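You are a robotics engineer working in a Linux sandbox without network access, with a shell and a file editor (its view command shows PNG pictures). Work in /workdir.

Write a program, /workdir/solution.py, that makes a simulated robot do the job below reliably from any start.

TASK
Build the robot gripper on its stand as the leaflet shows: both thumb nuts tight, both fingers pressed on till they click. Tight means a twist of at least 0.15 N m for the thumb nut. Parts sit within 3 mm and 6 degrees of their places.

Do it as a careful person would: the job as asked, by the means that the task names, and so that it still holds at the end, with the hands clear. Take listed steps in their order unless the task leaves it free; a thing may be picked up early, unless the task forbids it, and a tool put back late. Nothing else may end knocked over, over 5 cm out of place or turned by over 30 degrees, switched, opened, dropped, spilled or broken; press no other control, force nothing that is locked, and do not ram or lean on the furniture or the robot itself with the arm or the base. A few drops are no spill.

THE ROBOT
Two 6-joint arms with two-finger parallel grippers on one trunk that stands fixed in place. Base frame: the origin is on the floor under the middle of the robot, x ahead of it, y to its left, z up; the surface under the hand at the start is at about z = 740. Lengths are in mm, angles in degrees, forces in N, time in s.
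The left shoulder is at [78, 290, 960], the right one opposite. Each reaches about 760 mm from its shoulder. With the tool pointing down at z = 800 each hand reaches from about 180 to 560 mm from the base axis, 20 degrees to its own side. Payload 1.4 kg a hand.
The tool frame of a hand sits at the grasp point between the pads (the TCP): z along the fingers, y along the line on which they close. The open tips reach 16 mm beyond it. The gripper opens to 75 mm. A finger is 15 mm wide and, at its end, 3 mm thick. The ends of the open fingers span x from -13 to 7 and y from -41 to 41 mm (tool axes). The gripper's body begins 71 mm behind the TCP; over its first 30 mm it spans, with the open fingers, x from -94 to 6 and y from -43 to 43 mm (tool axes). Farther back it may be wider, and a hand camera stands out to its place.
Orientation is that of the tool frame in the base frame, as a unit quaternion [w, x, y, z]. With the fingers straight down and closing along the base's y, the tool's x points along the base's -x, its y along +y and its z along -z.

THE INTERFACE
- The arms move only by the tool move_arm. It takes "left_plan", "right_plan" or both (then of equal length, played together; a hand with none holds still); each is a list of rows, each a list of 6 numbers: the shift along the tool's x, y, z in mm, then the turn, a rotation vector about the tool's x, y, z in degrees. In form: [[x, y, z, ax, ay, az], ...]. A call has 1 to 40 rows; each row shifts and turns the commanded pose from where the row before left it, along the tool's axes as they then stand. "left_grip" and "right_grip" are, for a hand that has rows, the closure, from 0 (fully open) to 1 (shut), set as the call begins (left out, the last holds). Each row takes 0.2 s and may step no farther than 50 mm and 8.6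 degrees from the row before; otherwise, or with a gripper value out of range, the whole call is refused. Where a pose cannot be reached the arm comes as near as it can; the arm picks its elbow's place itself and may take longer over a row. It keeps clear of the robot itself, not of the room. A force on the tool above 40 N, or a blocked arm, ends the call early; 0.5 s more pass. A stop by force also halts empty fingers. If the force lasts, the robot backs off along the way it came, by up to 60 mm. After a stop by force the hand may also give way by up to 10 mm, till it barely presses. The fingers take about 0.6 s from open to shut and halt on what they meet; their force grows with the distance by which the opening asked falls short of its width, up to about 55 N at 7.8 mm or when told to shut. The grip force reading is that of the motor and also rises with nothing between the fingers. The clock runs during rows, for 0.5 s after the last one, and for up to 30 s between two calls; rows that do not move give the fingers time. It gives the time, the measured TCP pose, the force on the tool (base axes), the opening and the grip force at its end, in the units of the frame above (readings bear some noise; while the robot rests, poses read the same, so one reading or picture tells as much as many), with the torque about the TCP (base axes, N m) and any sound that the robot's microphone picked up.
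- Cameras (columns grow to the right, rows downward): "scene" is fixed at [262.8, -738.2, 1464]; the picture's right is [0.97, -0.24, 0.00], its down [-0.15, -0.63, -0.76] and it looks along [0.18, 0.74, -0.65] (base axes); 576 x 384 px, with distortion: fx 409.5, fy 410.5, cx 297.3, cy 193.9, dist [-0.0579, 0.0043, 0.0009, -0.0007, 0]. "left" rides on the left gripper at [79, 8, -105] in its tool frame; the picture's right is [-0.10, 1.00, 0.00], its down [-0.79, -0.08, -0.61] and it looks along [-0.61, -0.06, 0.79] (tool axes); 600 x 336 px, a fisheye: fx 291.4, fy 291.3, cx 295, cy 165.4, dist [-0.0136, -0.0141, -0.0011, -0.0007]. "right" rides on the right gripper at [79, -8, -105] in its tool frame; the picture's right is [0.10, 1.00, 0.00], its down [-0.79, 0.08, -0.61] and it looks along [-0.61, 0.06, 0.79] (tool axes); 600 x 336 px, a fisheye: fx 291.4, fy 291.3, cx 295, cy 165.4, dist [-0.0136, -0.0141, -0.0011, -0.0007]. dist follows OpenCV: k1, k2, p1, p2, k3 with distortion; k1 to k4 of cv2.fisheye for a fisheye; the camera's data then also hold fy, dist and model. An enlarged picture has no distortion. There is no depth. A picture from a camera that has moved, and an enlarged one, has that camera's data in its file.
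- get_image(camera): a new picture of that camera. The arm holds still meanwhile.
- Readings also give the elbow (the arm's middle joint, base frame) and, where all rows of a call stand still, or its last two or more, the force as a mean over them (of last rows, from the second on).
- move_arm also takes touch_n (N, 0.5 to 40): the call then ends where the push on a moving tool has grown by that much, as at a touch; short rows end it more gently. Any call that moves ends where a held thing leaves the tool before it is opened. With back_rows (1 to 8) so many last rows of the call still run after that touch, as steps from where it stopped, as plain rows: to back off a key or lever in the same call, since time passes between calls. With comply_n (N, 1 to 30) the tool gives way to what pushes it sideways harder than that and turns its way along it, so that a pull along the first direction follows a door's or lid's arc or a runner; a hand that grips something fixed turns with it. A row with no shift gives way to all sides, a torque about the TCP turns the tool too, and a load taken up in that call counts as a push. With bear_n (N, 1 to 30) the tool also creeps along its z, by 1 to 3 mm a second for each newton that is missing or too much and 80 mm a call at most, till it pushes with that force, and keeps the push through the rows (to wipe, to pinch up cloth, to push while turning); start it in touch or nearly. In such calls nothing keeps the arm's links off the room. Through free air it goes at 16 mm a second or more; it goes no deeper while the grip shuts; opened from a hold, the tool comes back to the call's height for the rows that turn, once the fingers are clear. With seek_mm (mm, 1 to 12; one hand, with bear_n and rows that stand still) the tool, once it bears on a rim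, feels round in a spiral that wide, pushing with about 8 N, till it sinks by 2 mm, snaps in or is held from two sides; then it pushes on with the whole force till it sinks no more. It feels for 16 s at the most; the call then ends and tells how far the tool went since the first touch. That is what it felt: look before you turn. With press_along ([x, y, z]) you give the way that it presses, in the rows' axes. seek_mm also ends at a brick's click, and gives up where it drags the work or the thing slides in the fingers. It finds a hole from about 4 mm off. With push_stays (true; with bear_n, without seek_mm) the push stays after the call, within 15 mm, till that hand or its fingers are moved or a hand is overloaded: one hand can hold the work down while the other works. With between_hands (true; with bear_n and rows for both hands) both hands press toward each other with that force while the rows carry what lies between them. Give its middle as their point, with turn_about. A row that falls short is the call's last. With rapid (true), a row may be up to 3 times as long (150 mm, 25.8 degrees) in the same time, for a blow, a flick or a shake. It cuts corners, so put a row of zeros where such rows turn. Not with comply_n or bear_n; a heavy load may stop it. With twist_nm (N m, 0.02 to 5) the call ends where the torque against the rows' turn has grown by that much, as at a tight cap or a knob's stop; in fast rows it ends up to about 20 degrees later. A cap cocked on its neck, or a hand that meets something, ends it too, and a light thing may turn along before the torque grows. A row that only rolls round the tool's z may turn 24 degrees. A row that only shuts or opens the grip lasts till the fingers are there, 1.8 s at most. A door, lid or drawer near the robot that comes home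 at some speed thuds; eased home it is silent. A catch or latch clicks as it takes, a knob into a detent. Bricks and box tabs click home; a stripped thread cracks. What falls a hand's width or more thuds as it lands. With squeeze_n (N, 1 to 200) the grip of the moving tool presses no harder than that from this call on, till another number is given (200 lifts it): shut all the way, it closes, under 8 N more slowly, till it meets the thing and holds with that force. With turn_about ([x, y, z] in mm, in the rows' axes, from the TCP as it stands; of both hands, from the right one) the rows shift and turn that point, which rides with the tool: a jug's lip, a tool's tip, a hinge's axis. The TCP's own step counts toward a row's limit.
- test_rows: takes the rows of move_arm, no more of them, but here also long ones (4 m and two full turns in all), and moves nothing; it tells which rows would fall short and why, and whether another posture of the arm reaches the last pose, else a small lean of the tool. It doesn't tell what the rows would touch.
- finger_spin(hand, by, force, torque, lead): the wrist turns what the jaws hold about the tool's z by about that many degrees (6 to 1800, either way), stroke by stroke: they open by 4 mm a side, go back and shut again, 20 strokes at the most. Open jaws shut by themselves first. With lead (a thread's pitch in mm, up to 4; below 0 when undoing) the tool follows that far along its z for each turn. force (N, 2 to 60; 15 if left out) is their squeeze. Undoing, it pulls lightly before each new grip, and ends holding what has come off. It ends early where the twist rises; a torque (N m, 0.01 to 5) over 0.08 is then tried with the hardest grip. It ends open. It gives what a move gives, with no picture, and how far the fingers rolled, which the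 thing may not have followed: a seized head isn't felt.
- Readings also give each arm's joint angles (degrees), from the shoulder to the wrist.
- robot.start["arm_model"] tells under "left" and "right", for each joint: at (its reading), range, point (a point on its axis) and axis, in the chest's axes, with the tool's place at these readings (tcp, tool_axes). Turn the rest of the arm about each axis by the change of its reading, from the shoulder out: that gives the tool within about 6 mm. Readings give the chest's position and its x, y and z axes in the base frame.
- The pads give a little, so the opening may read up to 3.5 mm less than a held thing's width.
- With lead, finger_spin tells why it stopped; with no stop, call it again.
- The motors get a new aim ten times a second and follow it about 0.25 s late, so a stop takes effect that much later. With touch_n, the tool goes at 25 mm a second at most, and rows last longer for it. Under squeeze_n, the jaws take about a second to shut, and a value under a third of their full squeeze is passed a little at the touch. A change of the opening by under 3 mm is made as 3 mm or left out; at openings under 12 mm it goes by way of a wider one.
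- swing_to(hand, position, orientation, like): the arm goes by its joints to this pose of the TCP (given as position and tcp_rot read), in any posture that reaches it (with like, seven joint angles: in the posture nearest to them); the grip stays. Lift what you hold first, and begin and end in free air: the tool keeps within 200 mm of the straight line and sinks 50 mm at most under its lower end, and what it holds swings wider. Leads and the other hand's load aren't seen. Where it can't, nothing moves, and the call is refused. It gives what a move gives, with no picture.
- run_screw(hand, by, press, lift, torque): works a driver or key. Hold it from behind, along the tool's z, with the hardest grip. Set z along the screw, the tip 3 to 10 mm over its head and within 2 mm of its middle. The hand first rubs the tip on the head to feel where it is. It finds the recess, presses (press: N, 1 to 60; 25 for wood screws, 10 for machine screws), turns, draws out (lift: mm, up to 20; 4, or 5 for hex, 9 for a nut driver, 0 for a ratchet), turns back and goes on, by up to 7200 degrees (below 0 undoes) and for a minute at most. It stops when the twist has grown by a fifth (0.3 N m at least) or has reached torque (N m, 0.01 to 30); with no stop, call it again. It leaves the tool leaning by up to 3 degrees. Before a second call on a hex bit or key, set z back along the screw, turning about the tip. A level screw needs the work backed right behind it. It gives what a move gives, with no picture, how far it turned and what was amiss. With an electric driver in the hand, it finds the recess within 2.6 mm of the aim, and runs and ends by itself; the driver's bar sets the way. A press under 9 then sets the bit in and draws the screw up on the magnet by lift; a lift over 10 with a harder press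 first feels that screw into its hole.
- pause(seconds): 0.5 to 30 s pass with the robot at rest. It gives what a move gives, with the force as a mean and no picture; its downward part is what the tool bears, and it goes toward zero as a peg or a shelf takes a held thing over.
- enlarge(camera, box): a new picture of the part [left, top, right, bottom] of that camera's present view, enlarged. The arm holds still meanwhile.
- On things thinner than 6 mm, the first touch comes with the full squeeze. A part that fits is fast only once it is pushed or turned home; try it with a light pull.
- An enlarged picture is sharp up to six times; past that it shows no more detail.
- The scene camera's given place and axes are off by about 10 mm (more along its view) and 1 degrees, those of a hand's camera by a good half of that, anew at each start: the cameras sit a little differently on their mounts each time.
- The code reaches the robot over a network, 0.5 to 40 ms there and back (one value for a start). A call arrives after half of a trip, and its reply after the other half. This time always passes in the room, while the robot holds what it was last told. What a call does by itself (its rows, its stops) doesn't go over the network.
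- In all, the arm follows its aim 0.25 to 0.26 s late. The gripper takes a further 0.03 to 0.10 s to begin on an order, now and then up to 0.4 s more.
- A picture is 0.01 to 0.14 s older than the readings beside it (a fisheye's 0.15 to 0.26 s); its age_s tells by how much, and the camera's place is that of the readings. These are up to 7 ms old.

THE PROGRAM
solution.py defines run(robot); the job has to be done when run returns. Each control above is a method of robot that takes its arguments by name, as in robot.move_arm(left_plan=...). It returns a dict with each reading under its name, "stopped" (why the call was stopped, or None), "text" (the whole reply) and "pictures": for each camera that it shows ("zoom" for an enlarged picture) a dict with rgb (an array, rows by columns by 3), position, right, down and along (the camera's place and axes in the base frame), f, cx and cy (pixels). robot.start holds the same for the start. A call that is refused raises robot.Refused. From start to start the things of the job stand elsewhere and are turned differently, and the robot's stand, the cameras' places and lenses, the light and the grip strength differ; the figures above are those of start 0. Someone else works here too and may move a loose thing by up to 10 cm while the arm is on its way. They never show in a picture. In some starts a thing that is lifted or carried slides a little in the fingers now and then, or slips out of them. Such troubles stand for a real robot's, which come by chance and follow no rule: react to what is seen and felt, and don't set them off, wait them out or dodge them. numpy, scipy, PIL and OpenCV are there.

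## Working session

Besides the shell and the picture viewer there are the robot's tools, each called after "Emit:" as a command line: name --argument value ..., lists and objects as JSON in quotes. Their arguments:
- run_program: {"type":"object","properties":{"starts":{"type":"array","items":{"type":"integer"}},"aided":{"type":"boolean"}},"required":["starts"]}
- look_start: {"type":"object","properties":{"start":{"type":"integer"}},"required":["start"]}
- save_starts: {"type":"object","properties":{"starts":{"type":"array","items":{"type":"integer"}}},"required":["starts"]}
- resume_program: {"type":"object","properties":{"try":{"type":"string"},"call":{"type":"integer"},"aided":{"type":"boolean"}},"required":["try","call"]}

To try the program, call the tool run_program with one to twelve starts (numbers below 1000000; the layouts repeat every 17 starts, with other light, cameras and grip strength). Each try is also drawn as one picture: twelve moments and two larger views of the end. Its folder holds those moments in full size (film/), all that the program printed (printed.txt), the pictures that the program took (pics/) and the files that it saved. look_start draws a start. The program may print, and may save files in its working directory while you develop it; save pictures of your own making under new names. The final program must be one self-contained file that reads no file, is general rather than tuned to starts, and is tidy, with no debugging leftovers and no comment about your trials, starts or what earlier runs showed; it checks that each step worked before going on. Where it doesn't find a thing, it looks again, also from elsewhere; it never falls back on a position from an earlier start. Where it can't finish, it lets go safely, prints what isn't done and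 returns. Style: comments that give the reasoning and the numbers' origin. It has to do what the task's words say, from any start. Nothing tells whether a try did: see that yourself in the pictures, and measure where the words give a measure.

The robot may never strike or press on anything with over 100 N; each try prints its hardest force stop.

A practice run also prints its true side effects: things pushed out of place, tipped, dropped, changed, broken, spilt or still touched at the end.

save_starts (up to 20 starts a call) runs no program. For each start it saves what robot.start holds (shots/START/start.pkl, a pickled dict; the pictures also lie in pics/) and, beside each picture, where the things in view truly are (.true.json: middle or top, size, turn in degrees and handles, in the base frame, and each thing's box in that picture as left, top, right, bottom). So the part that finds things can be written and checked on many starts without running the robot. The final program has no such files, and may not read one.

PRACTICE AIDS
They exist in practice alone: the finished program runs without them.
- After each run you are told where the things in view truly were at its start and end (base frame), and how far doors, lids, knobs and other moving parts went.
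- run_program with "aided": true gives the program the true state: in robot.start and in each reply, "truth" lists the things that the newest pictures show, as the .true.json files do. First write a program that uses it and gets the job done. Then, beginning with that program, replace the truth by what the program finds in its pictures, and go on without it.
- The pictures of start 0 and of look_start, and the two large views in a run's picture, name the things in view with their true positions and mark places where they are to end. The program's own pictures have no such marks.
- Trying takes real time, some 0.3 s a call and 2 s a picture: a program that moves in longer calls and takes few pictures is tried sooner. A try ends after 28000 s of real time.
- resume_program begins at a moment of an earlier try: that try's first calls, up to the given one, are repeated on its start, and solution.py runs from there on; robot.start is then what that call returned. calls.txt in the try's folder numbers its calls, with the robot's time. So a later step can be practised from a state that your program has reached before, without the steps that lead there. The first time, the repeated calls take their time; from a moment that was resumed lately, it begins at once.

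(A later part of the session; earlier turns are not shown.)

```bash
cd /workdir; cat src/h_find.py; cat dev/devrun.py dev/kv.py dev/build.py dev/head.txt dev/lg.sh dev/rs.sh
```

```text
from g_look import *


# ----------------------------------------------------------------------------------------------
# Finding the parts: blobs that nothing known accounts for are tried against the kit's shapes.
# ----------------------------------------------------------------------------------------------

EASEL_MODEL = Model([EASEL])
# Right shapes score about 0.45 to 0.9 and wrong ones up to 0.55: a middling score needs a second view.
LIKELY, SURE = 0.36, 0.62


def disc(radius):
    return cv2.getStructuringElement(cv2.MORPH_ELLIPSE, (2 * int(radius) + 1,) * 2)


def silhouette(picture, solids, grow=0):
    """The pixels that (model, pose in the camera) pairs cover, grown by so many pixels."""
    mask = np.zeros(picture.rgb.shape[:2], np.uint8)
    for model, T in solids:
        for piece in model.pieces:
            seen = apply(T, piece.corners)
            if seen[:, 2].max() > 20:
                seen[:, 2] = np.maximum(seen[:, 2], 20)
                cv2.fillConvexPoly(mask, cv2.convexHull(picture.pixels(seen).round().astype(np.int32)), 1)
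    return cv2.dilate(mask, disc(grow)) > 0


def settle(picture, model, W, hiders, spread, reaches=(9, 5, 3)):
    """Fit a model that stands near W (base frame); spread is about its middle, in base axes."""
    middle, back = apply(W, model.middle), inv(picture.pose)
    moved = lambda v: about(middle, v) @ W
    result = fit([(picture, model, hiders)], lambda v: [back @ moved(v)], spread, reaches=reaches)
    return moved(result.values), result


def likeness(picture, model, T, hiders):
    """The share of a model's visible pixels that have the tint they should, and the share that is visible."""
    corners = picture.pixels(apply(T, model.corners))
    pixels = np.stack(np.meshgrid(*np.linspace(corners.min(0), corners.max(0), 26).T), -1).reshape(-1, 2)
    back = inv(T)
    depth, piece = model.hit(back[:3, 3], picture.rays(pixels) @ back[:3, :3].T)
    pixels, depth, piece = pixels[piece >= 0], depth[piece >= 0], piece[piece >= 0]
    seen = picture.holds(pixels)
    for other, where in hiders:
        back = inv(where)
        seen &= other.hit(back[:3, 3], picture.rays(pixels) @ back[:3, :3].T)[0] > depth
    if not seen.any():
        return 0.0, 0.0
    right = [max(picture.tints[model.pieces[k].tint][v, u], 0.7 * picture.tints["glare"][v, u])
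             for (u, v), k in zip(pixels[seen].astype(int), piece[seen])]
    return float(np.mean(right)), float(seen.mean())


class Finder(Sight):
    def __init__(self, robot):
        super().__init__(robot)
        self.easel = None

    def missing(self):
        return [kind for kind in KINDS if sum(t.kind is kind for t in self.things) < kind.count]

    def loose(self, kind):
        return [t for t in self.standing() if t.kind is kind and not t.built]

    def hiders(self, picture, skip=()):
        """All that is known to stand in a picture, the hands' loads included."""
        back = inv(picture.pose)
        solids = [picture.hand] + [(t.model, back @ t.pose) for t in self.standing(skip)]
        solids += [(a.held[0].model, back @ a.tool() @ a.held[1]) for a in self.arms if a.held and a.held[0] not in skip]
        solids += [(hand_model(round(a.width, 1)), back @ a.tool()) for a in self.arms if a is not picture.arm]
        cone = np.arctan(norm(picture.size / 2 + np.abs(picture.centre - picture.size / 2)) / picture.f)
        middles = [(apply(T, model.middle), model.radius) for model, T in solids]
        return [solid for solid, (m, r) in zip(solids, middles)
                if norm(m) < r or np.arccos(m[2] / norm(m)) - np.arcsin(r / norm(m)) < cone]

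    # The leaflet -----------------------------------------------------------------------------

    def set_easel(self, T, spare=0.0):
        """Keep clear of the easel, of spare mm to both its sides, and of the room's wall behind it."""
        wide = EASEL.corners + np.sign(EASEL.corners) * [spare, 0, 0]
        self.walls[1:] = [Hull(apply(T, wide)), Hull(apply(T, block(900, (200, 300), (0, 600)).corners))]

    def find_easel(self, pictures):
        """The card has a white margin; beside it and before it lies the darker table."""
        across, up = np.linspace(-205, 205, 30), np.linspace(8, 110, 8)
        inside = np.vstack([np.c_[across, np.full(30, 2.0), np.full(30, 6.5)]]
                           + [np.c_[np.full(8, x), up / 2, 3 + up * 0.866] for x in (-206, 206)])
        outside = np.vstack([inside[:30] * [1, 0, 0] - [0, 5, 0], inside[30:] * [216 / 206, 1, 1]])
        grid = np.stack(np.meshgrid(np.arange(-120, 121, 5), np.arange(110, 260, 4), np.arange(-9, 9.1, 1.2)), -1).reshape(-1, 3)
        places = self.stand.pose @ poses(spin(2, grid[:, 2]), grid * [1, 1, 0])
        score = np.zeros(len(grid))
        for picture in pictures:
            T = inv(picture.pose) @ places
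            white = np.where(silhouette(picture, self.hiders(picture), 4), 0, picture.tints["white"] - 0.5)
            for points, sign in ((inside, 1), (outside, -1)):
                seen = np.swapaxes(T[:, :3, :3] @ points.T + T[:, :3, 3:], 1, 2)
                score += sign * sample(white.astype(np.float32), picture.pixels(seen)).sum(1)
        if score.max() < 12:
            return False
        self.easel = places[score.argmax()]
        self.set_easel(self.easel, 5)
        return True

    # Loose things ----------------------------------------------------------------------------

    def table_in(self, picture):
        """The pixels that show the table top: the hull of its grey, less the easel."""
        cells = np.stack(np.meshgrid(*(np.arange(0, n, 4) for n in picture.size)), -1)
        u, v, _ = np.moveaxis(apply(inv(self.stand.pose), on_plane(picture, cells, self.table)), -1, 0)
        grey = picture.tints["table"][::4, ::4] & (np.abs(u) < 700) & (v > -330) & (v < 420)
        grey = cv2.erode(grey.astype(np.uint8), disc(2))
        mask = np.zeros(picture.rgb.shape[:2], np.uint8)
        if grey.any():
            hand = silhouette(picture, [picture.hand])[::4, ::4] & (cv2.dilate(grey, disc(40)) > 0)
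            cv2.fillConvexPoly(mask, cv2.convexHull(cells[(grey > 0) | hand].astype(np.int32)), 1)
        if self.easel is not None:
            mask[silhouette(picture, [(EASEL_MODEL, inv(picture.pose) @ self.easel)], 8)] = 0
        return cv2.erode(mask, disc(4)) > 0

    def blobs(self, picture, key, area):
        """Patches of a key tint, or of edges, that no known thing covers: (mask, middle) each, big ones first."""
        scale = picture.f / norm(on_plane(picture, picture.centre, self.table) - picture.pose[:3, 3])  # pixels a mm
        if key == "grey":
            dx, dy = picture.slopes
            mask = cv2.blur((dx * dx + dy * dy).sum(-1), (3, 3)) > 4.5 ** 2
        else:
            mask = cv2.morphologyEx(picture.tints[key].astype(np.uint8), cv2.MORPH_OPEN, disc(2)) > 0
        mask &= area & ~silhouette(picture, self.hiders(picture), 3.5 * scale)
        mask = cv2.morphologyEx(mask.astype(np.uint8), cv2.MORPH_CLOSE, disc(4 * scale))
        count, labels, boxes, _ = cv2.connectedComponentsWithStats(mask)
        return [(labels == k, boxes[k, :2] + boxes[k, 2:4] / 2, boxes[k, 2:4]) for k in 1 + np.argsort(-boxes[1:, 4])
                if boxes[k, 4] > 90 * scale ** 2 and boxes[k, 2:4].min() > 7 * scale]

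    def lay(self, picture, model, W, pixel):
        """A pose over the table's origin, moved along the table until the model's middle lies at a pixel."""
        middle = apply(W, model.middle)
        return shift(*(on_plane(picture, pixel, self.table + middle[2]) - middle)) @ W

    def match(self, picture, blob, kind, rests, hiders):
        """The best (score, likelihood, pose) of a kind for a blob, over its rests and headings."""
        mask, middle, size = blob
        model, back = kind.model, inv(picture.pose)
        radius = picture.f * model.radius / norm(on_plane(picture, middle, self.table) - picture.pose[:3, 3])
        if size.max() < (1.0 if kind.key == "grey" else 0.6) * radius:
            return 0.0, 0.0, None
        reach = min(0.35 * radius + 0.5 * abs(norm(size) - 2 * radius) + 6, 90)
        coarse = 3 if radius < 70 else 5
        slid = []
        for rest in rests:
            period = 360.0 if abs(rest[2, 2]) < 0.99 else kind.pattern if kind.period or kind.pattern < 360 else 1.0
            for angle in np.linspace(0, period, int(np.radians(period) * radius / (2.6 * coarse)) + 1, endpoint=False):
                W = pose(rot_z(angle)) @ rest
                T = back @ self.lay(picture, model, W, middle)
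                change, score = best_shift(picture, [(model, T)], reach, coarse=coarse)
                slid.append((score, rest, self.lay(picture, model, W, picture.pixels(apply(change @ T, model.middle)))))
        best = 0.0, 0.0, None
        for _, rest, W in sorted(slid, key=lambda s: -s[0])[:4]:
            W, result = settle(picture, model, W, hiders, [4, 4, 1.2, 0.6, 0.6, 6])
            tinted, visible = likeness(picture, model, back @ W, hiders)
            covered = (mask & silhouette(picture, [(model, back @ W)], 3 + 0.04 * radius)).sum() / mask.sum()
            likely = result.share * tinted * min(1.0, visible / 0.75) * min(1.0, covered / 0.8)
            if likely * (1 + covered) > best[0]:
                level = pose(rot_z(heading(W @ inv(rest)))) @ rest
                best = likely * (1 + covered), likely, self.lay(picture, model, level, picture.pixels(apply(back @ W, model.middle)))
        return best

    def recheck(self, picture, thing):
        """How well a picture bears out a thing within 6 mm of its known place, and its pose by that
        picture; None if the picture doesn't show that place well."""
        hiders, T = self.hiders(picture, [thing]), inv(picture.pose) @ thing.pose
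        if not picture.holds(picture.pixels(apply(T, thing.model.corners)), 10).all():
            return None
        if likeness(picture, thing.model, T, hiders)[1] < 0.8:
            return None
        middle = apply(T, thing.model.middle)
        change, _ = best_shift(picture, [(thing.model, T)], 6 * picture.f / middle[2], hiders)
        slid = on_plane(picture, picture.pixels(apply(change, middle)), thing.middle()[2]) - thing.middle()
        W, result = settle(picture, thing.model, shift(*slid) @ thing.pose, hiders, [3, 3, 0.8, 0.4, 0.4, 4])
        return result.share * likeness(picture, thing.model, inv(picture.pose) @ W, hiders)[0], W

    def review(self, picture, wanted, skip=()):
        """Bring the known things up to date with a picture. What was in doubt, or is not where it
        was, has to be found anew. Gives the places of the blobs that are left unexplained. wanted: kinds
        with the ways they may lie, or None for whatever is missing, any way up."""
        doubted = []
        for thing in self.standing(skip):
            if not thing.built and thing.model is not REST and thing is not self.stand:
                seen = self.recheck(picture, thing)
                if seen and (thing.likely < SURE and thing.model not in HOLDER_SET or seen[0] < 0.22):
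                    doubted.append(thing)
                    doubted += [t for t in self.things if t.model is REST and norm(t.middle() - thing.middle()) < 25]
                elif seen and seen[0] > LIKELY and thing.likely < SURE:
                    thing.likely = 1 - (1 - thing.likely) * (1 - seen[0])
        self.things = [t for t in self.things if t not in doubted]
        LOG('review', doubted)  # dev
        if not wanted:
            known = [t.model for t in self.things]
            wanted = [(kind, rests) for kind, rests in ANY_WAY
                      if all(known.count(model) < (member.count if member else 1) for member, model, _ in kind.members)]
        area, left = self.table_in(picture), []
        rim = ~cv2.erode((area & ~silhouette(picture, [picture.hand])).astype(np.uint8), disc(8), borderValue=0).astype(bool)
        for key in ("orange", "brass", "blue", "wood", "black", "green", "grey"):
            for blob in self.blobs(picture, key, area)[:8]:
                hiders = self.hiders(picture)
                if silhouette(picture, hiders)[blob[0]].mean() > 0.5:
                    continue
                found = [self.match(picture, blob, kind, rests, hiders) + (kind,) for kind, rests in wanted if kind.key == key]
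                _, likely, W, kind = max(found, key=lambda f: f[0], default=(0, 0, None, None))
                LOG('  blob', key, on_plane(picture, blob[1], 750)[:2].round(), [(f[3].name, round(f[1], 2)) for f in found if f[1] > 0.2])  # dev
                if likely > LIKELY and abs(W[1, 3]) < 660 and min(w.depth(W[None, :3, 3])[0] for w in self.walls) > 0:
                    # A blob that runs out of view may be a corner of something bigger.
                    self.enter(kind, W, likely * (0.85 if rim[blob[0]].any() else 1), doubted)
                elif not rim[blob[0]].any():
                    left.append(on_plane(picture, blob[1], self.table + 10))
        return left

    def enter(self, kind, W, likely, doubted):
        """Note a find, unless it overlaps something more likely. One too many of a kind puts the others in doubt."""
        for member, model, offset in kind.members:
            new = Thing(member, W @ offset, model, likely)
            for old in doubted:
                if old.model is model and norm(old.middle() - new.middle()) < 12:
                    new.likely = 1 - (1 - likely) * (1 - old.likely)
            clashes = [t for t in self.standing() if norm(t.middle() - new.middle()) < t.model.radius + model.radius
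                       and (t.model is model or not any({t.model, model} <= s for s in (HOLDER_SET, REST_SET)))
                       and least_depth(bulk_of(t.model).depth, model, inv(t.pose) @ new.pose) < -2]
            if all(t.likely < new.likely for t in clashes):
                self.things = [t for t in self.things if t not in clashes]
                alike = [t for t in self.standing() if t.model is model and not t.built]
                if sum(t.model is model for t in self.things) >= (member.count if member else 1):
                    for thing in alike if new.likely >= SURE else ():
                        thing.likely = min(thing.likely, 0.5)
                    new.likely = min(new.likely, 0.6)
                self.things.append(new)

    def scan(self, place, wanted, radius=150, turn_taken=0):
        """Look at a place on the table with the arm that has the easier way there, or on odd turns
        with the other one; gives what review() does."""
        arms = sorted((a for a in self.arms if not a.held), key=lambda a: norm(place - a.chain.foot))
        if turn_taken % 2 and norm(place - arms[-1].chain.foot) < 650:
            arms.reverse()
        distance = (330, 420) if radius > 100 else (220, 340)
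        for arm in arms:
            picture = self.look_at(arm, place, radius, distance, (35, 60) if turn_taken else (45, 80))
            if picture:
                return self.review(picture, wanted)
        return []

    def survey(self, places, wanted, needed=KINDS):
        """Look over places until nothing that is needed is missing, and again at all that is in doubt."""
        places, odd, looks = list(places), [], []
        looked = lambda place: sum(norm(place - p) < 35 for p in looks)
        for _ in range(90):
            lacking = any(kind in needed for kind in self.missing())
            doubts = [t.middle() for t in self.standing() if t.likely < SURE and t.kind and looked(t.middle()) < 3]
            odd = [p for p in odd if looked(p) < 2 and all(norm(t.middle() - p) > 0.8 * t.model.radius for t in self.things)]
            if lacking and places:
                odd += self.scan(places.pop(0), wanted)
            elif doubts or (lacking and odd):
                place = min(doubts or odd, key=lambda p: min(norm(p - a.tool()[:3, 3]) for a in self.arms))
                odd += self.scan(place, wanted, 100, looked(place))
                looks.append(place)
            else:
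                break
        for kind in KINDS:
            alike = sorted((t for t in self.things if t.kind is kind), key=lambda t: -t.likely - t.built)
            self.things = [t for t in self.things if t not in alike[kind.count:]]
        for thing in self.things:
            thing.likely = max(thing.likely, SURE)
        return not any(kind in needed for kind in self.missing())

    def tiles(self, offset=0.0):
        """Places about 190 mm apart that cover the table but for the leaflet, in the order of a sweep by each arm."""
        sweep = [(280, 100), (280, 310), (280, 520), (460, 520), (640, 500), (640, 300), (460, 310), (460, 100), (640, 95)]
        places = [np.array([x + offset, side * (y - offset), self.table]) for side in (1, -1) for x, y in sweep]
        return [p for p in places if self.walls[1].depth(p + [0, 0, 5]) > -20]

    def find_all(self):
        """Find the stand, the arms' errors, the leaflet's easel and the whole kit."""
        self.find_stand()
        self.set_easel(self.stand.pose @ shift(15, 135, 0), 90)  # wherever it may stand
        self.calibrate()
        for attempt in range(3):
            corners = [apply(self.stand.pose, [u, 190, 20]) for u in (-210, 210)]
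            pictures = [self.look_at(arm, p, 170, (340, 450), (30, 55)) for arm, p in zip(self.arms, corners)]
            if self.find_easel([p for p in pictures if p]):
                break
        return self.survey(self.tiles(), LAID_OUT) or self.survey(self.tiles(70), None)
from wrap import *
from l_main import *
import json
def snap(c):
    c.table=c.stand.pose[2,3]-FEET
    for t in c.things[1:]:
        rests=[shift(0,0,18)] if t.kind is COVER else [shift(0,0,5.7)] if t.kind in (BOARD,MAST) else t.kind.rests if t.kind else [np.eye(4)]
        r=max(rests,key=lambda r:r[2,:3]@t.pose[2,:3]); W=pose(rot_z(heading(t.pose@inv(r))))@r
        t.pose=shift(*(t.middle()-apply(W,t.model.middle))[:2],c.table)@W
def setup(robot):
    cfg=json.load(open('/workdir/dev/cfg.json'))
    r=Counted(robot)
    if cfg.get('resume'):
        S.n,c=ck.load(cfg['resume'],r)
        c.__class__=Builder
        for k,v in dict(placed={},shunned=[],last_seen=None,fresh_grip=False).items(): c.__dict__.setdefault(k,v)
        c.__dict__.setdefault('done',list(c.placed))
        for t in c.things: t.likely=max(t.likely,SURE)
        if 'found' in cfg['resume']: snap(c)
        for a in c.arms: a.__dict__.setdefault('snapped',False); a.__dict__.setdefault('fixed',False); a.__dict__.setdefault('span',0); a.__dict__.setdefault('kick',np.tile([0.12,0,0,-0.1,-0.05,0],(2,1)))
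    else:
        c=Builder(r)
        for a in c.arms: a.find_aim()
        c.find_all(); checkpoint(c,'found')
    return c,cfg
def run(robot):
    c=None
    try:
        c,cfg=setup(robot)
        if not c.placed: c.set_aside(); checkpoint(c,'0')
        for k,step in enumerate(STEPS[:cfg['until']]):
            if step not in c.done:
                c.bring(step.kind,step)
                if step.thread: c.fasten(step)
                c.done.append(step)
                checkpoint(c,str(k+1))
        if cfg['until']>=17: c.final_check(); c.withdraw()
    except Exception: LOG(traceback.format_exc())
    print('done',len(c.done) if c else None)
"""kv.py run pattern-or-numbers... [size=] [cols=] [raw] -> tmp/m.png of kept pictures with overlays"""
import sys; sys.path[:0]=['/workdir/src','/workdir/dev']
from viz import *
from i_grasp import *
import ck,glob,os
def loadk(f):
    d=ck.load(f); p=Picture.__new__(Picture); p.rgb=cv2.imdecode(d['jpg'],1)[...,::-1].copy(); p.f=d['f']; p.centre=d['centre']; p.size=np.array(p.rgb.shape[1::-1]); p.pose=d['pose']; p.grey=d['grey']
    p.hand=(hand_model(round(d['width'],1)),inv(d['mount'])); return p,d['solids']
if __name__=='__main__':
    o=dict(a.split('=') for a in sys.argv[2:] if '=' in a); run=glob.glob('/workdir/runs/'+sys.argv[1]+'*')[0]
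    fs=sorted(glob.glob(run+'/k/*.pkl'),key=lambda f:int(os.path.basename(f).split('_')[1]))
    sel=[]
    for a in sys.argv[2:]:
        if '=' in a: continue
        if a[0].isdigit():
            lo,hi=(a.split('-')*2)[:2]; sel+=[f for f in fs if int(lo)<=int(os.path.basename(f)[:4])<=int(hi)]
        else: sel+=[f for f in fs if a in os.path.basename(f)]
    size=int(o.get('size',400)); ims=[]
    for f in sel:
        p,solids=loadk(f); k=size/p.size.max()
        ims.append(overlay(p,[] if o.get('raw') else solids,k,gamma=1))
    mont(ims,int(o.get('cols',3)),labels=[os.path.basename(f)[:-4] for f in sel]); print(len(ims))
"""concatenate the modules into one file without the dev lines"""
import re,glob,sys
HEAD=open('/workdir/dev/head.txt').read()
out=[]
for fn in sorted(glob.glob('/workdir/src/[a-z]_*.py')):
    lines=[l for l in open(fn).read().split('\n') if not l.rstrip().endswith('# dev') and not re.match(r'(from \S+ import |import )',l)]
    out.append('\n'.join(lines).strip('\n'))
s=HEAD.rstrip('\n')+'\n\n\n'+'\n\n\n'.join(out)+'\n'
s=re.sub(r'\n{4,}','\n\n\n',s)
s=re.sub(r'\n{3}(?= )','\n\n',s)
open(sys.argv[1],'w').write(s)
compile(s,'solution','exec')
print(len(s.split('\n')),'lines; longest',max(map(len,s.split('\n'))))
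"""Builds the robot gripper on its stand, in the order of the leaflet.

The hands' cameras do all the measuring: solid models of the kit are fitted to the edges in enlarged
pictures. The stand gives the arms' errors; a planner chooses the grips; both cameras watch each part
go in; and every step is checked before the next one begins. Lengths are in mm, angles in degrees.
"""
from copy import copy
from functools import cached_property, lru_cache
from itertools import islice, product

import cv2
import numpy as np
from scipy.optimize import least_squares
from scipy.spatial import ConvexHull
from scipy.spatial.transform import Rotation
# lg.sh run [from] [to] [grep -v pattern]
f=$(ls -d /workdir/runs/$1*/ | head -1)log.txt
awk -v a=${2:-0} -v b=${3:-99999} '($1+0>=a && $1+0<=b) || $1+0==0' $f | grep -v -E "${4:-ZZZZ}" | sed -E 's/ +/ /g; s/\[ /[/g; s/-?0\. ( |\])/0\1/g; s/\. /  /g; s/ +/ /g; s/ \]/]/g; s/^ //' | cut -c1-230
# usage: rs.sh run ckname until  -> sets cfg, prints the call number
cd /workdir; echo "{\"resume\":\"/workdir/runs/$1/ck_$2.pkl\",\"until\":$3}" > dev/cfg.json; grep "checkpoint $2 " runs/$1/log.txt
```

```bash
cd /workdir; cat src/f_space.py; cat src/g_look.py | sed -n 1,182p
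```

```text
from e_arm import *
from itertools import islice, product


# ----------------------------------------------------------------------------------------------
# The room round the arms: what stands where, how much air a pose leaves, and ways through it.
# ----------------------------------------------------------------------------------------------

FAR = 40.0  # gaps are not told apart beyond this
CELL = 10.0  # surface points are first tried in bunches of this size
BUNCH = 0.87 * CELL  # how far a point may lie from its bunch's middle
LIFTS = [(4, 0), (8, 0), (14, 0), (10, 10), (22, 0), (16, 16), (30, 10), (20, 30)]  # degrees: up, and back
SIDESTEPS = np.array([length * rot_z(a) @ rot_y(slant) @ Z for length in (35, 90) for slant in (0, 25, 55, 85)
                      for a in range(0, 360, 45 if slant else 360)])


class Thing:
    """Something that stands on the table or in the gripper being built. kind is None for a fixture."""

    def __init__(self, kind, where, model=None, likely=1.0):
        self.kind, self.pose, self.model = kind, where, model or kind.model
        self.likely = likely  # how well the pictures bear it out, from 0 to 1
        self.built = False

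    def middle(self):
        return apply(self.pose, self.model.middle)

    def __repr__(self): return '%s@%s/%.2f' % (self.kind.name if self.kind else 'fix', self.middle().round().astype(int).tolist(), self.likely)  # dev


class Bulk:
    """Convex pieces packed into one array, for a quick lower bound of the distance to them."""

    def __init__(self, pieces):
        planes = [(p if isinstance(p, Hull) else Hull(p.corners)).planes for p in pieces]
        most = max(len(p) for p in planes)
        self.planes = np.array([np.resize(p, (most, 4)) for p in planes], np.float32)

    def depth(self, points):
        return (self.planes[..., :3] @ points.T.astype(np.float32) + self.planes[..., 3:]).max(1).min(0)


JAW_BULK, BODY_BULK = Bulk(ONE_JAW.pieces), Bulk(PALM.pieces + CAMERA_BOOM.pieces)


@lru_cache(maxsize=None)
def bulk_of(model):
    return Bulk(model.pieces)


@lru_cache(maxsize=None)
def bunches(model):
    """The middles of the cells that a model's skin passes through, and each skin point's cell."""
    cells, index = np.unique(np.floor(model.skin() / CELL), axis=0, return_inverse=True)
    return (cells + 0.5) * CELL, index.ravel()


def hand_depth(points, width):
    folded = np.c_[points[:, 0], np.abs(points[:, 1]) - width / 2, points[:, 2]]
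    return np.minimum(JAW_BULK.depth(folded), BODY_BULK.depth(points))


def hand_corners(width):
    jaw = ONE_JAW.corners + [0, width / 2, 0]
    return np.vstack([jaw, jaw * [1, -1, 1], PALM.corners, CAMERA_BOOM.corners])


def least_depth(depth, model, T):
    """The least of depth(points) over the skin of a model that stands at T."""
    middles, index = bunches(model)
    rough = depth(apply(T, middles))
    near = rough < min(rough.min() + 2 * BUNCH, FAR + BUNCH)
    return float(depth(apply(T, model.skin()[near[index]])).min()) if near.any() else FAR


HAND_BALLS = np.array([(-44, 0, -115, 45), (-44, 0, -65, 80), (-15, 35, -20, 35), (-15, -35, -20, 35),
                       (0, 0, 0, 45), (35, 0, -110, 25), (86, 0, -113, 28)], float)
BALL_RADII = np.r_[55, 55, 50, 50, 50, 50, 42, 42, 42, HAND_BALLS[:, 3]]


def arm_balls(arm, q):
    """The middles of balls that cover an arm: nine for its links, then those of the hand."""
    (shoulder, elbow, hinge, wrist), turns = arm.chain.links(q)
    middles = [(shoulder + elbow) / 2] + [elbow + s * (hinge - elbow) for s in (0, 0.25, 0.5, 0.75, 1)]
    middles += [wrist + s * turns[1][..., 0] for s in (0, 55, -55)]
    middles += [wrist + turns[3] @ (arm.chain.hand + ball[:3]) for ball in HAND_BALLS]
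    return np.stack(middles, -2)


class Room:
    def __init__(self, robot):
        self.robot = robot
        self.arms = [Arm(robot, side) for side in ("left", "right")]
        self.table = 740.0
        self.things = []
        self.walls = [block((-200, 125), 420, (0, 1000))]  # the robot's trunk and shoulder beam
        self.random = np.random.default_rng(1)

    def other(self, arm):
        return self.arms[arm is self.arms[0]]

    def holder(self, thing):
        return next((arm for arm in self.arms if arm.held and arm.held[0] is thing), None)

    def standing(self, skip=()):
        held = [arm.held[0] for arm in self.arms if arm.held]
        return [t for t in self.things if t not in skip and t not in held]

    def hand_gap(self, T, width, skip=(), floor=True):
        """Air between a hand and the table, the walls and the things."""
        corners = apply(T, hand_corners(width))
        gap = min([FAR] + [wall.depth(corners).min() for wall in self.walls])
        if floor:
            gap = min(gap, corners[:, 2].min() - self.table)
        back = inv(T)
        things = self.standing(skip)
        if things:
            reach = hand_depth(apply(back, [t.middle() for t in things]), width)
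            for thing, distance in zip(things, reach):
                if distance - thing.model.radius < gap:
                    gap = min(gap, least_depth(lambda p: hand_depth(p, width), thing.model, back @ thing.pose))
        return gap

    def part_gap(self, model, T, skip=(), floor=True):
        """Air between a part at T and everything else."""
        corners = apply(T, model.corners)
        gap = min([FAR] + [wall.depth(corners).min() for wall in self.walls])
        if floor:
            gap = min(gap, corners[:, 2].min() - self.table)
        for thing in self.standing(skip):
            if norm(thing.middle() - apply(T, model.middle)) - thing.model.radius - model.radius < gap:
                gap = min(gap, least_depth(bulk_of(model).depth, thing.model, inv(T) @ thing.pose))
        return gap

    def hidden(self, eye, marks, skip=()):
        """Which of some points lie behind a thing, seen from an eye."""
        lost, middle = np.zeros(len(marks), bool), marks.mean(0)
        for thing in self.standing(skip):
            if norm(thing.middle() - (eye + middle) / 2) < thing.model.radius + norm(eye - middle) / 2:
                lost |= thing.model.hit(apply(inv(thing.pose), eye), (marks - eye) @ thing.pose[:3, :3])[0] < 0.99
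        return lost

    def link_gap(self, arm, q):
        """Air round the forearm and the wrist."""
        balls, radii = arm_balls(arm, q)[3:9], BALL_RADII[3:9]
        gap = min([FAR, (balls[:, 2] - radii).min() - self.table] + [(w.depth(balls) - radii).min() for w in self.walls[1:]])
        for thing in self.standing():
            if (norm(balls - thing.middle()) - radii).min() - thing.model.radius < gap:
                gap = min(gap, (bulk_of(thing.model).depth(apply(inv(thing.pose), balls)) - radii).min())
        return gap

    def arms_gap(self, arm, q, other_q=None):
        """Air between the two arms and their loads, for one or many joint angles q of the first."""
        covers = []
        for one, angles in ((arm, q), (self.other(arm), self.other(arm).joints() if other_q is None else other_q)):
            balls, radii = arm_balls(one, angles), BALL_RADII
            if one.held:
                thing, grip = one.held
                load = (one.chain.tool(angles) @ np.r_[apply(grip, thing.model.middle), 1])[..., None, :3]
                balls, radii = np.concatenate([balls, load], -2), np.r_[radii, thing.model.radius]
            covers.append((balls, radii))
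        (a, ra), (b, rb) = covers
        return (norm(a[..., None, :] - b) - ra[:, None] - rb).min((-2, -1))

    def gap(self, arm, q, alone=False):
        """Air round an arm, as it is now opened and laden, at joint angles q."""
        T = arm.chain.tool(q)
        gap = min(self.hand_gap(T, arm.width if arm.held else max(arm.width, arm.opening)), self.link_gap(arm, q))
        if arm.held:
            gap = min(gap, self.part_gap(arm.held[0].model, T @ arm.held[1]))
        return gap if alone else min(gap, self.arms_gap(arm, q) - 10)

    def route(self, arm, goal, tight=False):
        """Corners of a free way in joint space, or None. It keeps air all round; near an end that has
        less, the air only has to grow with the distance from that end. tight: make do with less air."""
        start, (air, growth) = arm.joints(), (10.0, 0.07) if tight else (22.0, 0.2)
        ends = [(arm.chain.tool(q)[:3, 3], self.gap(arm, q)) for q in (start, goal)]
        least_margin = min(3.0, arm.margin(start), arm.margin(goal)) - 0.5

        def free(a, b):
            path = np.linspace(a, b, int(np.abs((b - a) * [10, 10, 8, 5, 4, 2.5]).sum() / 16) + 2)
            if arm.margin(path).min() < least_margin:
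                return False
            for q in path[np.argsort(np.arange(len(path)) % 4, kind="stable")]:
                place = arm.chain.tool(q)[:3, 3]
                if self.gap(arm, q) < min([air] + [gap - 1.0 + growth * norm(place - end) for end, gap in ends]):
                    return False
            return True

        def raised(q, by, back):
            """Lifted from the shoulder, which is always in reach, and drawn in by the elbow."""
            q = q + [0, -by - back, 1.3 * back, -0.3 * back, 0, 0]
            return np.clip(q, arm.chain.limits[:, 0] + 6, arm.chain.limits[:, 1] - 6)

        def ways_out(q, sidestep):
            """(cost, corners) of free ways up from an end, if need be after a straight step into more air."""
            firsts = [[q]]
            if sidestep:
                steps = arm.chain.joints(poses(np.eye(3), SIDESTEPS) @ arm.chain.tool(q))
                steps = sorted(steps[arm.margin(steps) > least_margin], key=lambda p: -self.gap(arm, p))
                firsts += [[q, p] for p in islice((p for p in steps if free(q, p)), 2)]
            ways = [(6 * len(first), first) for first in firsts]
            ways += [(cost + by + back / 2, way + [raised(way[-1], by, back)]) for cost, way in ways for by, back in LIFTS]
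            return [(cost, way) for cost, way in ways if len(way) == 1 or free(*way[-2:])]

        if free(start, goal):
            return [goal]
        for sidestep in (False, True):
            pairs = product(ways_out(start, sidestep), ways_out(goal, sidestep))
            for (_, out), (_, into) in sorted(pairs, key=lambda pair: pair[0][0] + pair[1][0])[1:200]:
                if free(out[-1], into[-1]):
                    return out[1:] + into[::-1]
        return None

    def travel(self, arm, goal, opening=None, rest=1):
        """Bring an arm to joint angles by a free way; the other arm makes room where it has to."""
        if not arm.margin(goal) > 0:
            raise Halt("out of the %s arm's reach" % arm.side)
        if arm.lost_aim and self.gap(arm, arm.joints()) > 20:
            arm.find_aim()
        corners = self.route(arm, goal) if self.arms_gap(arm, goal) > 25 else None
        if corners is None and not self.other(arm).held and self.park(self.other(arm)):
            corners = self.route(arm, goal)
        corners = corners or self.route(arm, goal, tight=True)
        if corners is None:
            raise Halt("no free way for the %s arm" % arm.side)
        if not arm.follow(arm.paced(corners), opening, rest):
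            raise Halt("the %s arm met something on its way" % arm.side)

    def park(self, arm):
        """Draw an arm back to its own side, high over the table."""
        goal = np.array([-12.0, 0.0, 85.0, 75.0, 90.0, 0.0])
        corners = self.route(arm, goal) or self.route(arm, goal, tight=True)
        return corners is not None and arm.follow(arm.paced(corners), rest=0)
from f_space import *
from scipy.optimize import least_squares


# ----------------------------------------------------------------------------------------------
# Looking: where to put a camera, finding the stand, and learning the arms' errors from it.
# ----------------------------------------------------------------------------------------------

def lock_on(picture, model, guesses, reach, hiders, spread):
    """A model's pose in the camera from rough guesses: slide each over the picture, fit the best ones."""
    slid = sorted(((*best_shift(picture, [(model, T)], reach, hiders), T) for T in guesses), key=lambda s: -s[1])
    found = []
    for change, _, T in slid[:3]:
        result = fit([(picture, model, hiders)], lambda v: [change @ T @ delta(v)], spread)
        found.append((change @ T @ delta(result.values), result))
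    return max(found, key=lambda f: f[1].share)


def on_plane(picture, pixels, height):
    """Where the lines of sight through pixels meet a level plane (base frame)."""
    rays = picture.rays(pixels) @ picture.pose[:3, :3].T
    return picture.pose[:3, 3] + rays * ((height - picture.pose[2, 3]) / np.minimum(rays[..., 2:], -1e-3))


class Sight(Room):
    def __init__(self, robot):
        super().__init__(robot)
        self.stand = None
        self.sightings = []  # (arm, joints, slack, stand's pose in the camera, weight matrix)
        self.jaw_sightings = []  # (arm, tool's pose in the camera, weight matrix)

    def viewpoints(self, arm, target, distance, elevation, aside=(-8, 8), above=(6, 16), count=3000):
        """Reachable joint angles that point the camera at a target, with each one's camera place.

        The target is put above the picture's middle by some degrees, where the jaws don't hide it."""
        draw = lambda span: self.random.uniform(*span, count)
        to = target - arm.chain.foot
        # At no pitch and roll the camera looks level, and upside down as it does on a hand that hangs.
        level = np.array([[0.0, 0, 1], [1, 0, 0], [0, 1, 0]])
        gaze = spin(2, np.degrees(np.arctan2(to[1], to[0])) + draw((-100, 100))) @ spin(1, draw(elevation))
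        axes = gaze @ spin(0, draw((-35, 35))) @ level @ spin(0, -draw(above)) @ spin(1, draw(aside))
        places = target - gaze[:, :, 0] * draw(distance)[:, None]
        q = arm.chain.joints(poses(axes, places) @ inv(arm.mount()))
        good = arm.margin(q) > 5
        return q[good], places[good]

    def go_first(self, arm, candidates, costs, accept=None, tries=250):
        """Go to the cheapest joint angles that are free, acceptable and have a way to them."""
        ways = 0
        for k in np.argsort(costs)[:tries]:
            q = candidates[k]
            if self.gap(arm, q, alone=True) < 25 or (self.other(arm).held and self.arms_gap(arm, q) < 40):
                continue
            if accept is None or accept(q):
                try:
                    self.travel(arm, q, rest=2)
                    return True
                except Halt:
                    ways += 1
                    if ways == 4 or arm.lost_aim:
                        break
        return False

    def effort(self, arm, q):
        """Roughly the seconds of travel to joint angles, and more if the other arm has to move away."""
        crowded = norm(arm.chain.tool(q)[..., :3, 3] - self.other(arm).tool()[:3, 3]) < 260
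        return np.abs((q - arm.joints()) * [10, 10, 8, 5, 5, 5]).max(-1) / 200 + 2.0 * crowded

    def look_at(self, arm, target, radius, distance, elevation):
        """A picture of a place from the nearest free viewpoint, or None."""
        q, _ = self.viewpoints(arm, target, distance, elevation)
        return arm.picture(target, radius) if self.go_first(arm, q, self.effort(arm, q)) else None

    # The stand -------------------------------------------------------------------------------

    def find_stand(self):
        """The stand is the one big blue thing. Until it is found, the hands stay 230 mm over the table,
        clear of its 115 mm studs, and short of the leaflet."""
        for x, y, pitch in ((290, 130, 0), (330, 250, 12), (260, 60, 15), (380, 330, 0)):
            for arm in self.arms:
                side = -arm.chain.sign
                tool = pose(rot_z(-25 * side) @ rot_y(180 - pitch), (x, y * side, self.table + 250))
                self.travel(arm, arm.chain.joints(tool), OPEN, rest=2)
                picture = arm.picture(apply(arm.camera(), [0, 0, 100.0]), 1e3)
                if self.spot_stand(picture):
                    return
        raise Halt("the stand is nowhere to be seen")

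    def spot_stand(self, picture):
        blue = picture.tints["navy"].astype(np.uint8)
        _, _, boxes, middles = cv2.connectedComponentsWithStats(cv2.dilate(blue, np.ones((9, 9), np.uint8)))
        for k in 1 + np.argsort(-boxes[1:, 4])[:2]:
            place = on_plane(picture, middles[k], self.table)
            guesses = [inv(picture.pose) @ pose(rot_z(a), place) for a in range(0, 360, 6)]
            T, result = lock_on(picture, STAND, guesses, 0.15 * picture.f, [picture.hand], [30] * 3 + [5] * 3)
            if result.share > 0.45 and result.counts[0] > 80:
                seen = picture.pose @ T
                self.stand = Thing(None, pose(rot_z(heading(seen)), (*seen[:2, 3], self.table + FEET)), STAND)
                self.things.append(self.stand)
                self.note_stand(picture, T, result)
                return True
        return False

    def note_stand(self, picture, T, result):
        # The arm's pose repeats to about 0.6 mm and 0.1 degrees, however sharp the picture is.
        doubt = result.covariance + np.diag(np.repeat([0.6, 0.1], 3) ** 2)
        self.sightings.append((picture.arm, picture.read, picture.slack, T, np.linalg.inv(np.linalg.cholesky(doubt))))
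        self.adjust()

    def see_jaws(self, arm):
        """The jaws in the hand's own camera tie that camera to the tool."""
        picture = arm.picture(arm.tool()[:3, 3], 70)
        model, T = picture.hand
        slid = best_shift(picture, [picture.hand], 0.12 * picture.f)[0] @ T
        T = pose(T[:3, :3], slid[:3, 3])
        result = fit([(picture, model, ())], lambda v: [T @ delta(v)], [4] * 3 + [0.8] * 3, reaches=(14, 10, 6, 3))
        if result.share > 0.35:
            doubt = result.covariance + np.diag(np.repeat([0.3, 0.4], 3) ** 2)
            self.jaw_sightings.append((arm, T @ delta(result.values), np.linalg.inv(np.linalg.cholesky(doubt))))

    def adjust(self):
        """Find the errors of both arms, and the stand's place, that explain all sightings best."""
        guess = self.stand.pose
        count = len(USUAL_ERRORS)

        def unpack(v):
            errors = {arm: USUAL_ERRORS + ERROR_SPREAD * v[k * count:][:count] for k, arm in enumerate(self.arms)}
            x, y, z, a = v[-4:]
            return errors, pose(rot_z(heading(guess) + 5 * a), (guess[0, 3] + 50 * x, guess[1, 3] + 50 * y, 740 + FEET + 0.7 * z))

        def misses(v):
            errors, stand = unpack(v)
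            out = [v]
            for arm in self.arms:
                mount = arm.mount(errors[arm])
                own = [s for s in self.sightings if s[0] is arm]
                if own:
                    q, slack = np.array([s[1] for s in own]), np.array([s[2] for s in own])
                    cameras = arm.true_chain(errors[arm]).tool(q + arm.bias(q, slack, errors[arm])) @ mount
                    out += [s[4] @ delta_of(inv(camera @ s[3]) @ stand) for s, camera in zip(own, cameras)]
                out += [weight @ delta_of(inv(mount @ T)) for a, T, weight in self.jaw_sightings if a is arm]
            return np.concatenate(out)

        start = np.r_[np.concatenate([(arm.errors - USUAL_ERRORS) / ERROR_SPREAD for arm in self.arms]), np.zeros(4)]
        errors, self.stand.pose = unpack(least_squares(misses, start, loss="soft_l1", f_scale=2.5, max_nfev=15).x)
        self.table = self.stand.pose[2, 3] - FEET
        for arm in self.arms:
            arm.errors = errors[arm]
            arm.forget_fix()

    def calibrate(self, views=5):
        """The readings put a hand several degrees from where it is, so each arm looks at the stand from
        postures as unlike as possible. The first views are from far off, while the errors are unknown."""
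        for arm in self.arms:
            self.see_jaws(arm)
        for arm in self.arms:
            visited = []
            for attempt in range(2 * views):
                known = sum(s[0] is arm for s in self.sightings)
                if known >= views:
                    break
                target = apply(self.stand.pose, [0, -10, 45.0])
                q, _ = self.viewpoints(arm, target, (330, 420) if known < 2 else (230, 400),
                                       (40, 75) if known < 2 else (22, 85), aside=(-20, 20), above=(4, 18))
                tips = arm.chain.tool(q)[:, :3, 3]
                high = (tips[:, 2] > self.table + (190 if known < 2 else 125)) & (tips[:, 0] < target[0] + 30)
                q = q[high]
                novelty = np.min([norm((q - v) * [2, 1, 1, 1, 1, 0.6]) for v in visited or [arm.joints()]], 0)
                if not self.go_first(arm, q, -novelty if visited else novelty):
                    continue
                visited.append(arm.joints())
                picture = arm.picture(target, 130 if known < 2 else 100)
                T = inv(picture.pose) @ self.stand.pose
                guesses = [T @ pose(rot_z(a)) for a in ((0, -3, 3, -6, 6) if known < 3 else (0,))]
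                T, result = lock_on(picture, STAND, guesses, (0.2 if known < 3 else 0.06) * picture.f,
                                    [picture.hand], [15] * 3 + [3] * 3)
                if result.share > 0.45 and result.counts[0] > 100:
                    self.note_stand(picture, T, result)
            if sum(s[0] is arm for s in self.sightings) < 3:
                raise Halt("the %s camera can't make out the stand" % arm.side)
            self.see_jaws(arm)
            self.adjust()
```

```bash
cd /workdir; ls runs | tail -12; cat dev/tries.py dev/wrap.py src/devlog.py dev/viz.py dev/padfit.py; python dev/tries.py 042 "finger pad"
```

```text
034_start25
035_start25
036_start25
037_start25
038_start25
039_start25
040_start25
041_start25
042_start103
042_start106
042_start107
042_start110
import sys,glob,re,numpy as np
np.set_printoptions(precision=1,suppress=True,linewidth=200)
num=lambda s:np.array([float(x) for x in re.findall(r'-?\d+\.?\d*(?:e-?\d+)?',s)])
want=sys.argv[2:]
for f in sorted(glob.glob('/workdir/runs/%s*/log.txt'%sys.argv[1])):
    kind=gate=dip=None; out={}
    for l in open(f):
        m=re.match(r'\s*(\d+)\s+[\d.]+\s+(.*)',l)
        if not m: continue
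        n,t=m.groups()
        if t.startswith('plan'): kind=t[5:].split('@')[0]; lean=t
        elif t.startswith('gate'): gate=num(t); dip=None
        elif t.startswith('dip to') and dip is None: dip=num(t)
        elif t.startswith('down'):
            d=num(t); out.setdefault(kind,[]).append(d[2])
            if kind in want: print(f.split('/')[3],n,kind,'gate',gate,'dip',dip[1:4],'down',d,re.findall(r'seat \d+ \d+',lean))
    if not want: print(f.split('/')[3],' | '.join('%s %s'%(k[:10],' '.join('%.0f'%x for x in v)) for k,v in out.items()))
import sys,time,json,traceback; sys.path[:0]=['/workdir/src','/workdir/dev']
from devlog import *
import ck
class Counted:
    """counts the calls and keeps the robot's time for the log"""
    def __init__(s,r,n=0): s.r=r; s.start=r.start; s.Refused=r.Refused; S.n=n; S.f=open('log.txt','w'); s.truth=r.start.get('truth')
    def __getattr__(s,name):
        f=getattr(s.r,name)
        def g(**k):
            S.n+=1
            out=f(**k); S.t=out.get('t',S.t)
            if out.get('truth'): s.truth=out['truth']
            if out.get('stopped'): LOG('STOP',name,out['stopped'])
            extra=[l for l in out.get('text','').split('\n') if not l.startswith(('t:','left_','right_','chest ','stopped:','left joints allow','right joints allow'))]
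            if extra and name!='enlarge': LOG('TEXT',extra)
            return out
        return g
def checkpoint(c,name):
    ck.dump((S.n,c),'ck_%s.pkl'%name,c.robot); LOG('checkpoint',name,'cpu',time.process_time())
import numpy as np, pickle, os
np.set_printoptions(precision=2,suppress=True,linewidth=200)
class S: f=None; t=0; n=0; k=0
def fmt(x):
    if isinstance(x,(float,np.floating)): return '%.2f'%x
    if isinstance(x,(list,tuple)): return '['+' '.join(fmt(v) for v in x)+']'
    return str(x)
def LOG(*a):
    if S.f: print('%4d %6.1f'%(S.n,S.t),*[fmt(x) for x in a],file=S.f,flush=True)
def KEEP(name,picture,solids):
    """store a picture with its fitted models for later viewing"""
    if not S.f: return
    import cv2, ck
    S.k+=1; os.makedirs('k',exist_ok=True)
    d=dict(jpg=cv2.imencode('.jpg',picture.rgb[...,::-1],[1,95])[1],f=picture.f,centre=picture.centre,pose=picture.pose,grey=picture.grey,width=picture.arm.width,mount=picture.arm.mount(),solids=solids)
    ck.dump(d,'k/%04d_%d_%s.pkl'%(S.n,S.k,name.replace(' ','_')))
def DATA(name,**k):
    if S.f: pickle.dump((name,S.n,S.t,k),open('data.pkl','ab'))
import sys; sys.path[:0]=['/workdir/src','/workdir/dev']
from b_fit import *
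from mont import mont
import pickle
np.set_printoptions(precision=2,suppress=True,linewidth=170)
def overlay(pic,items,k=1,crop=False,gamma=0.75,others=()):
    lut=(255*(np.arange(256)/255)**gamma).astype(np.uint8)
    im=lut[pic.rgb]; off=np.zeros(2)
    if crop:
        px=np.vstack([pic.pixels(apply(T,m.corners)) for m,T in items[:1]]); c=(px.min(0)+px.max(0))/2; h=(px.max(0)-px.min(0)).max()/2*1.1+8
        k=crop/(2*h); off=c-h
    size=(crop,crop) if crop else tuple(int(v*k) for v in pic.size)
    im=cv2.warpAffine(im,np.array([[k,0,-off[0]*k],[0,k,-off[1]*k]]),size,flags=cv2.INTER_CUBIC)
    for j,(m,T) in enumerate(items):
        if not any(p.drawn for p in m.pieces): continue
        P,N=visible_edges(pic,m,T,[it for i,it in enumerate(items) if i!=j]+list(others),spacing=7/k)
        for p in (pic.pixels(apply(T,P))-off)*k:
            cv2.circle(im,(int(p[0]*16),int(p[1]*16)),12,[(255,0,0),(0,255,0),(0,255,255),(255,0,255)][j%4],-1,cv2.LINE_AA,4)
    return im
def dimfit(build,dims,free,pics,Ts,iters=4,reach=(6,4,3,3),sig=1.0,args=None,keep=None,group=None):
    """joint fit of model dimensions and one pose per picture"""
    dims=dict(dims); Ts=list(Ts); group=group or list(range(len(pics)))
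    for it in range(iters):
        rch=reach[min(it,len(reach)-1)]; cache={}
        A=[];O=[];B=[]
        for i,(p,T) in enumerate(zip(pics,Ts)):
            key=args[i] if args else ()
            if key not in cache: cache[key]=build(dims,*key),[build({**dims,f:dims[f]+0.03},*key) for f in free]
            m,ms=cache[key]
            P,N=visible_edges(p,m,T,(),3.0)
            if keep is not None: kk=keep(P); P,N=P[kk],N[kk]
            px=p.pixels(apply(T,P)); eye=inv(T)[:3,3]
            J=np.zeros((len(P),len(free)+6*len(pics)))
            for k in range(6):
                J[:,len(free)+6*group[i]+k]=((p.pixels(apply(T@delta(1e-3*np.eye(6)[k]),P))-px)*N).sum(1)/1e-3
            from scipy.spatial import cKDTree
            for k,m2 in enumerate(ms):
                P2,A2=m2.lines(eye); d,j=cKDTree(P2).query(P); dv=P2[j]-P; dv-=A2[j]*(dv*A2[j]).sum(1)[:,None]
                dv[norm(dv)>0.08]=0
                J[:,k]=((p.pixels(apply(T,P+dv))-px)*N).sum(1)/0.03
            o,b=edge_marks(p,px,N,rch); A.append(J);O.append(o);B.append(b)
        A=np.vstack(A);O=np.vstack(O);B=np.vstack(B); x=np.zeros(A.shape[1])
        pr=np.diag(np.r_[np.full(len(free),sig**-2),np.tile([.01]*3+[.1]*3,len(pics))])
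        for w in np.repeat(np.geomspace(rch/2,0.8,4),3):
            W=B*np.exp(-.5*((O-(A@x)[:,None])/w)**2); t=W.sum(1); aim=(W*O).sum(1)/np.maximum(t,1e-9); tr=.1*t/(t+.15)/w**2
            H=A.T@(A*tr[:,None])+pr; x=np.linalg.solve(H,A.T@(tr*aim))
        for k,f in enumerate(free): dims[f]+=x[k]
        Ts=[T@delta(x[len(free)+6*group[i]:][:6]) for i,T in enumerate(Ts)]
    sd=np.sqrt(np.diag(np.linalg.inv(H)))
    print(' '.join(f'{f}={dims[f]:.2f}({sd[k]:.2f})' for k,f in enumerate(free)))
    return dims,Ts
from kv import *
from types import SimpleNamespace as NS
R='/workdir/runs/039_start25/k/'
def L(n): return loadk(glob.glob(R+'????_%d_*'%n)[0])
def pad(g):
    ring=lambda d,z:[(a*(g.cx-d),b*(g.cy-d),z) for a in(-1,1) for b in(-1,1)]
    return [block(g.hx,g.hy,(0,g.z1),'black'),Hull(ring(g.ins,g.z1)+ring(0,g.z2)+ring(0,g.z2+.01)+ring(g.ins,g.z3),'black')]
def pad(g):
    return [block(g.hx,g.hy,(0,g.z1),'black'),block(g.cx,g.cy,(g.z1,g.z3),'black')]
d=dict(hx=7.8,hy=11.3,z1=23,cx=7.4,cy=10.9,z3=25.6)
pics=[]
for n in (37,38,39,40,43,45,47,53,54,55,56,57,60,62,64,123,124,125,126,127,129,130,131,133,137):
    p,s=L(n); pics.append((n,p,s[0][1],[x for x in s[1:] if x[0] is not FINGER.model]))
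use=[]
for n,p,T,o in pics:
    m=Model(pad(NS(**d)))
    ch,sc=best_shift(p,[(m,T)],40,o); T=ch@T
    r=fit([(p,m,o)],lambda v:[T@delta(v)],[6,6,6,3,3,3]); T=T@delta(r.values)
    print(n,round(r.share,2),r.counts,end='; ')
    if r.share>.55 and r.counts[0]>110: use.append((p,T))
print(len(use))
d,Ts=dimfit(lambda d:Model(pad(NS(**d))),d,['hx','hy','z1','cx','cy'],[u[0] for u in use],[u[1] for u in use],iters=5,reach=(8,6,4,3))
mont([overlay(p,[(Model(pad(NS(**d))),T)],crop=370,gamma=.45) for (p,_),T in zip(use,Ts)][:16],4)
042_start103 744 finger pad gate [ 0.6  0.1  0.  -0.9 -0.9  0.5] dip [ 1.6  0.2 20.7] down [ 0.9 -0.1 20.6  2.2 -1.1 -0.1] ['seat 23 59']
042_start103 757 finger pad gate [ 0.1  0.3  0.3  0.3 -0.4 -0.5] dip [ 4.3  0.6 20.2] down [ 1.   0.2 21.2  0.9 -4.8 -0. ] ['seat 23 59']
042_start103 770 finger pad gate [ 0.4  0.3  0.  -0.3 -0.1  0.3] dip [ 0.7  0.4 17.2] down [ 1.2 -0.2 18.3  1.2  0.1  0.1] ['seat 23 59']
042_start103 803 finger pad gate [-0.2  0.2  0.   0.3 -0.8 -1.4] dip [-0.7 -0.3 11.6] down [-0.3 -0.2  1.7 -0.1  0.7 -1.2] ['seat 16 59']
042_start106 966 finger pad gate [ 0.7 -0.1  1.5 -0.2  0.3 -0.7] dip [ 1.1 -0.7 21. ] down [ 0.8 -0.1 20.8 -0.9 -1.   0.3] ['seat 23 29']
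042_start106 976 finger pad gate [-0.6 -0.9  0.9 -0.4  0.2  1.1] dip [ 2.8 -1.6 21.6] down [ 0.7 -1.1 21.3 -0.9 -2.1 -0.1] ['seat 23 29']
042_start106 1025 finger pad gate [-0.5 -0.9 -0.7  0.2 -0.1  0.4] dip [ 3.5 -0.1 19.3] down [ 1.4 -0.6 20.4 -1.1 -2.3  0.9] ['seat 23 60']
042_start106 1041 finger pad gate [-0.1  0.3  0.1 -0.2 -0.3  2.7] dip [ 1.1 -0.5 14.4] down [ 1.5 -0.8  9.8 -0.7 -0.7  0.6] ['seat 23 60']
042_start110 787 finger pad gate [-0.8  0.3  0.   0.7 -0.7  0.8] dip [ 1.7 -0.7 15.8] down [ 1.2  0.3 11.6  0.1 -5.6 -0.6] ['seat 23 18']
042_start110 831 finger pad gate [-0.6  0.4  0.2  0.2  0.1 -1.4] dip [-0.4 -0.6 14. ] down [ 0.1 -0.3  6.8 -0.3  1.6 -0.6] ['seat 16 9']
```

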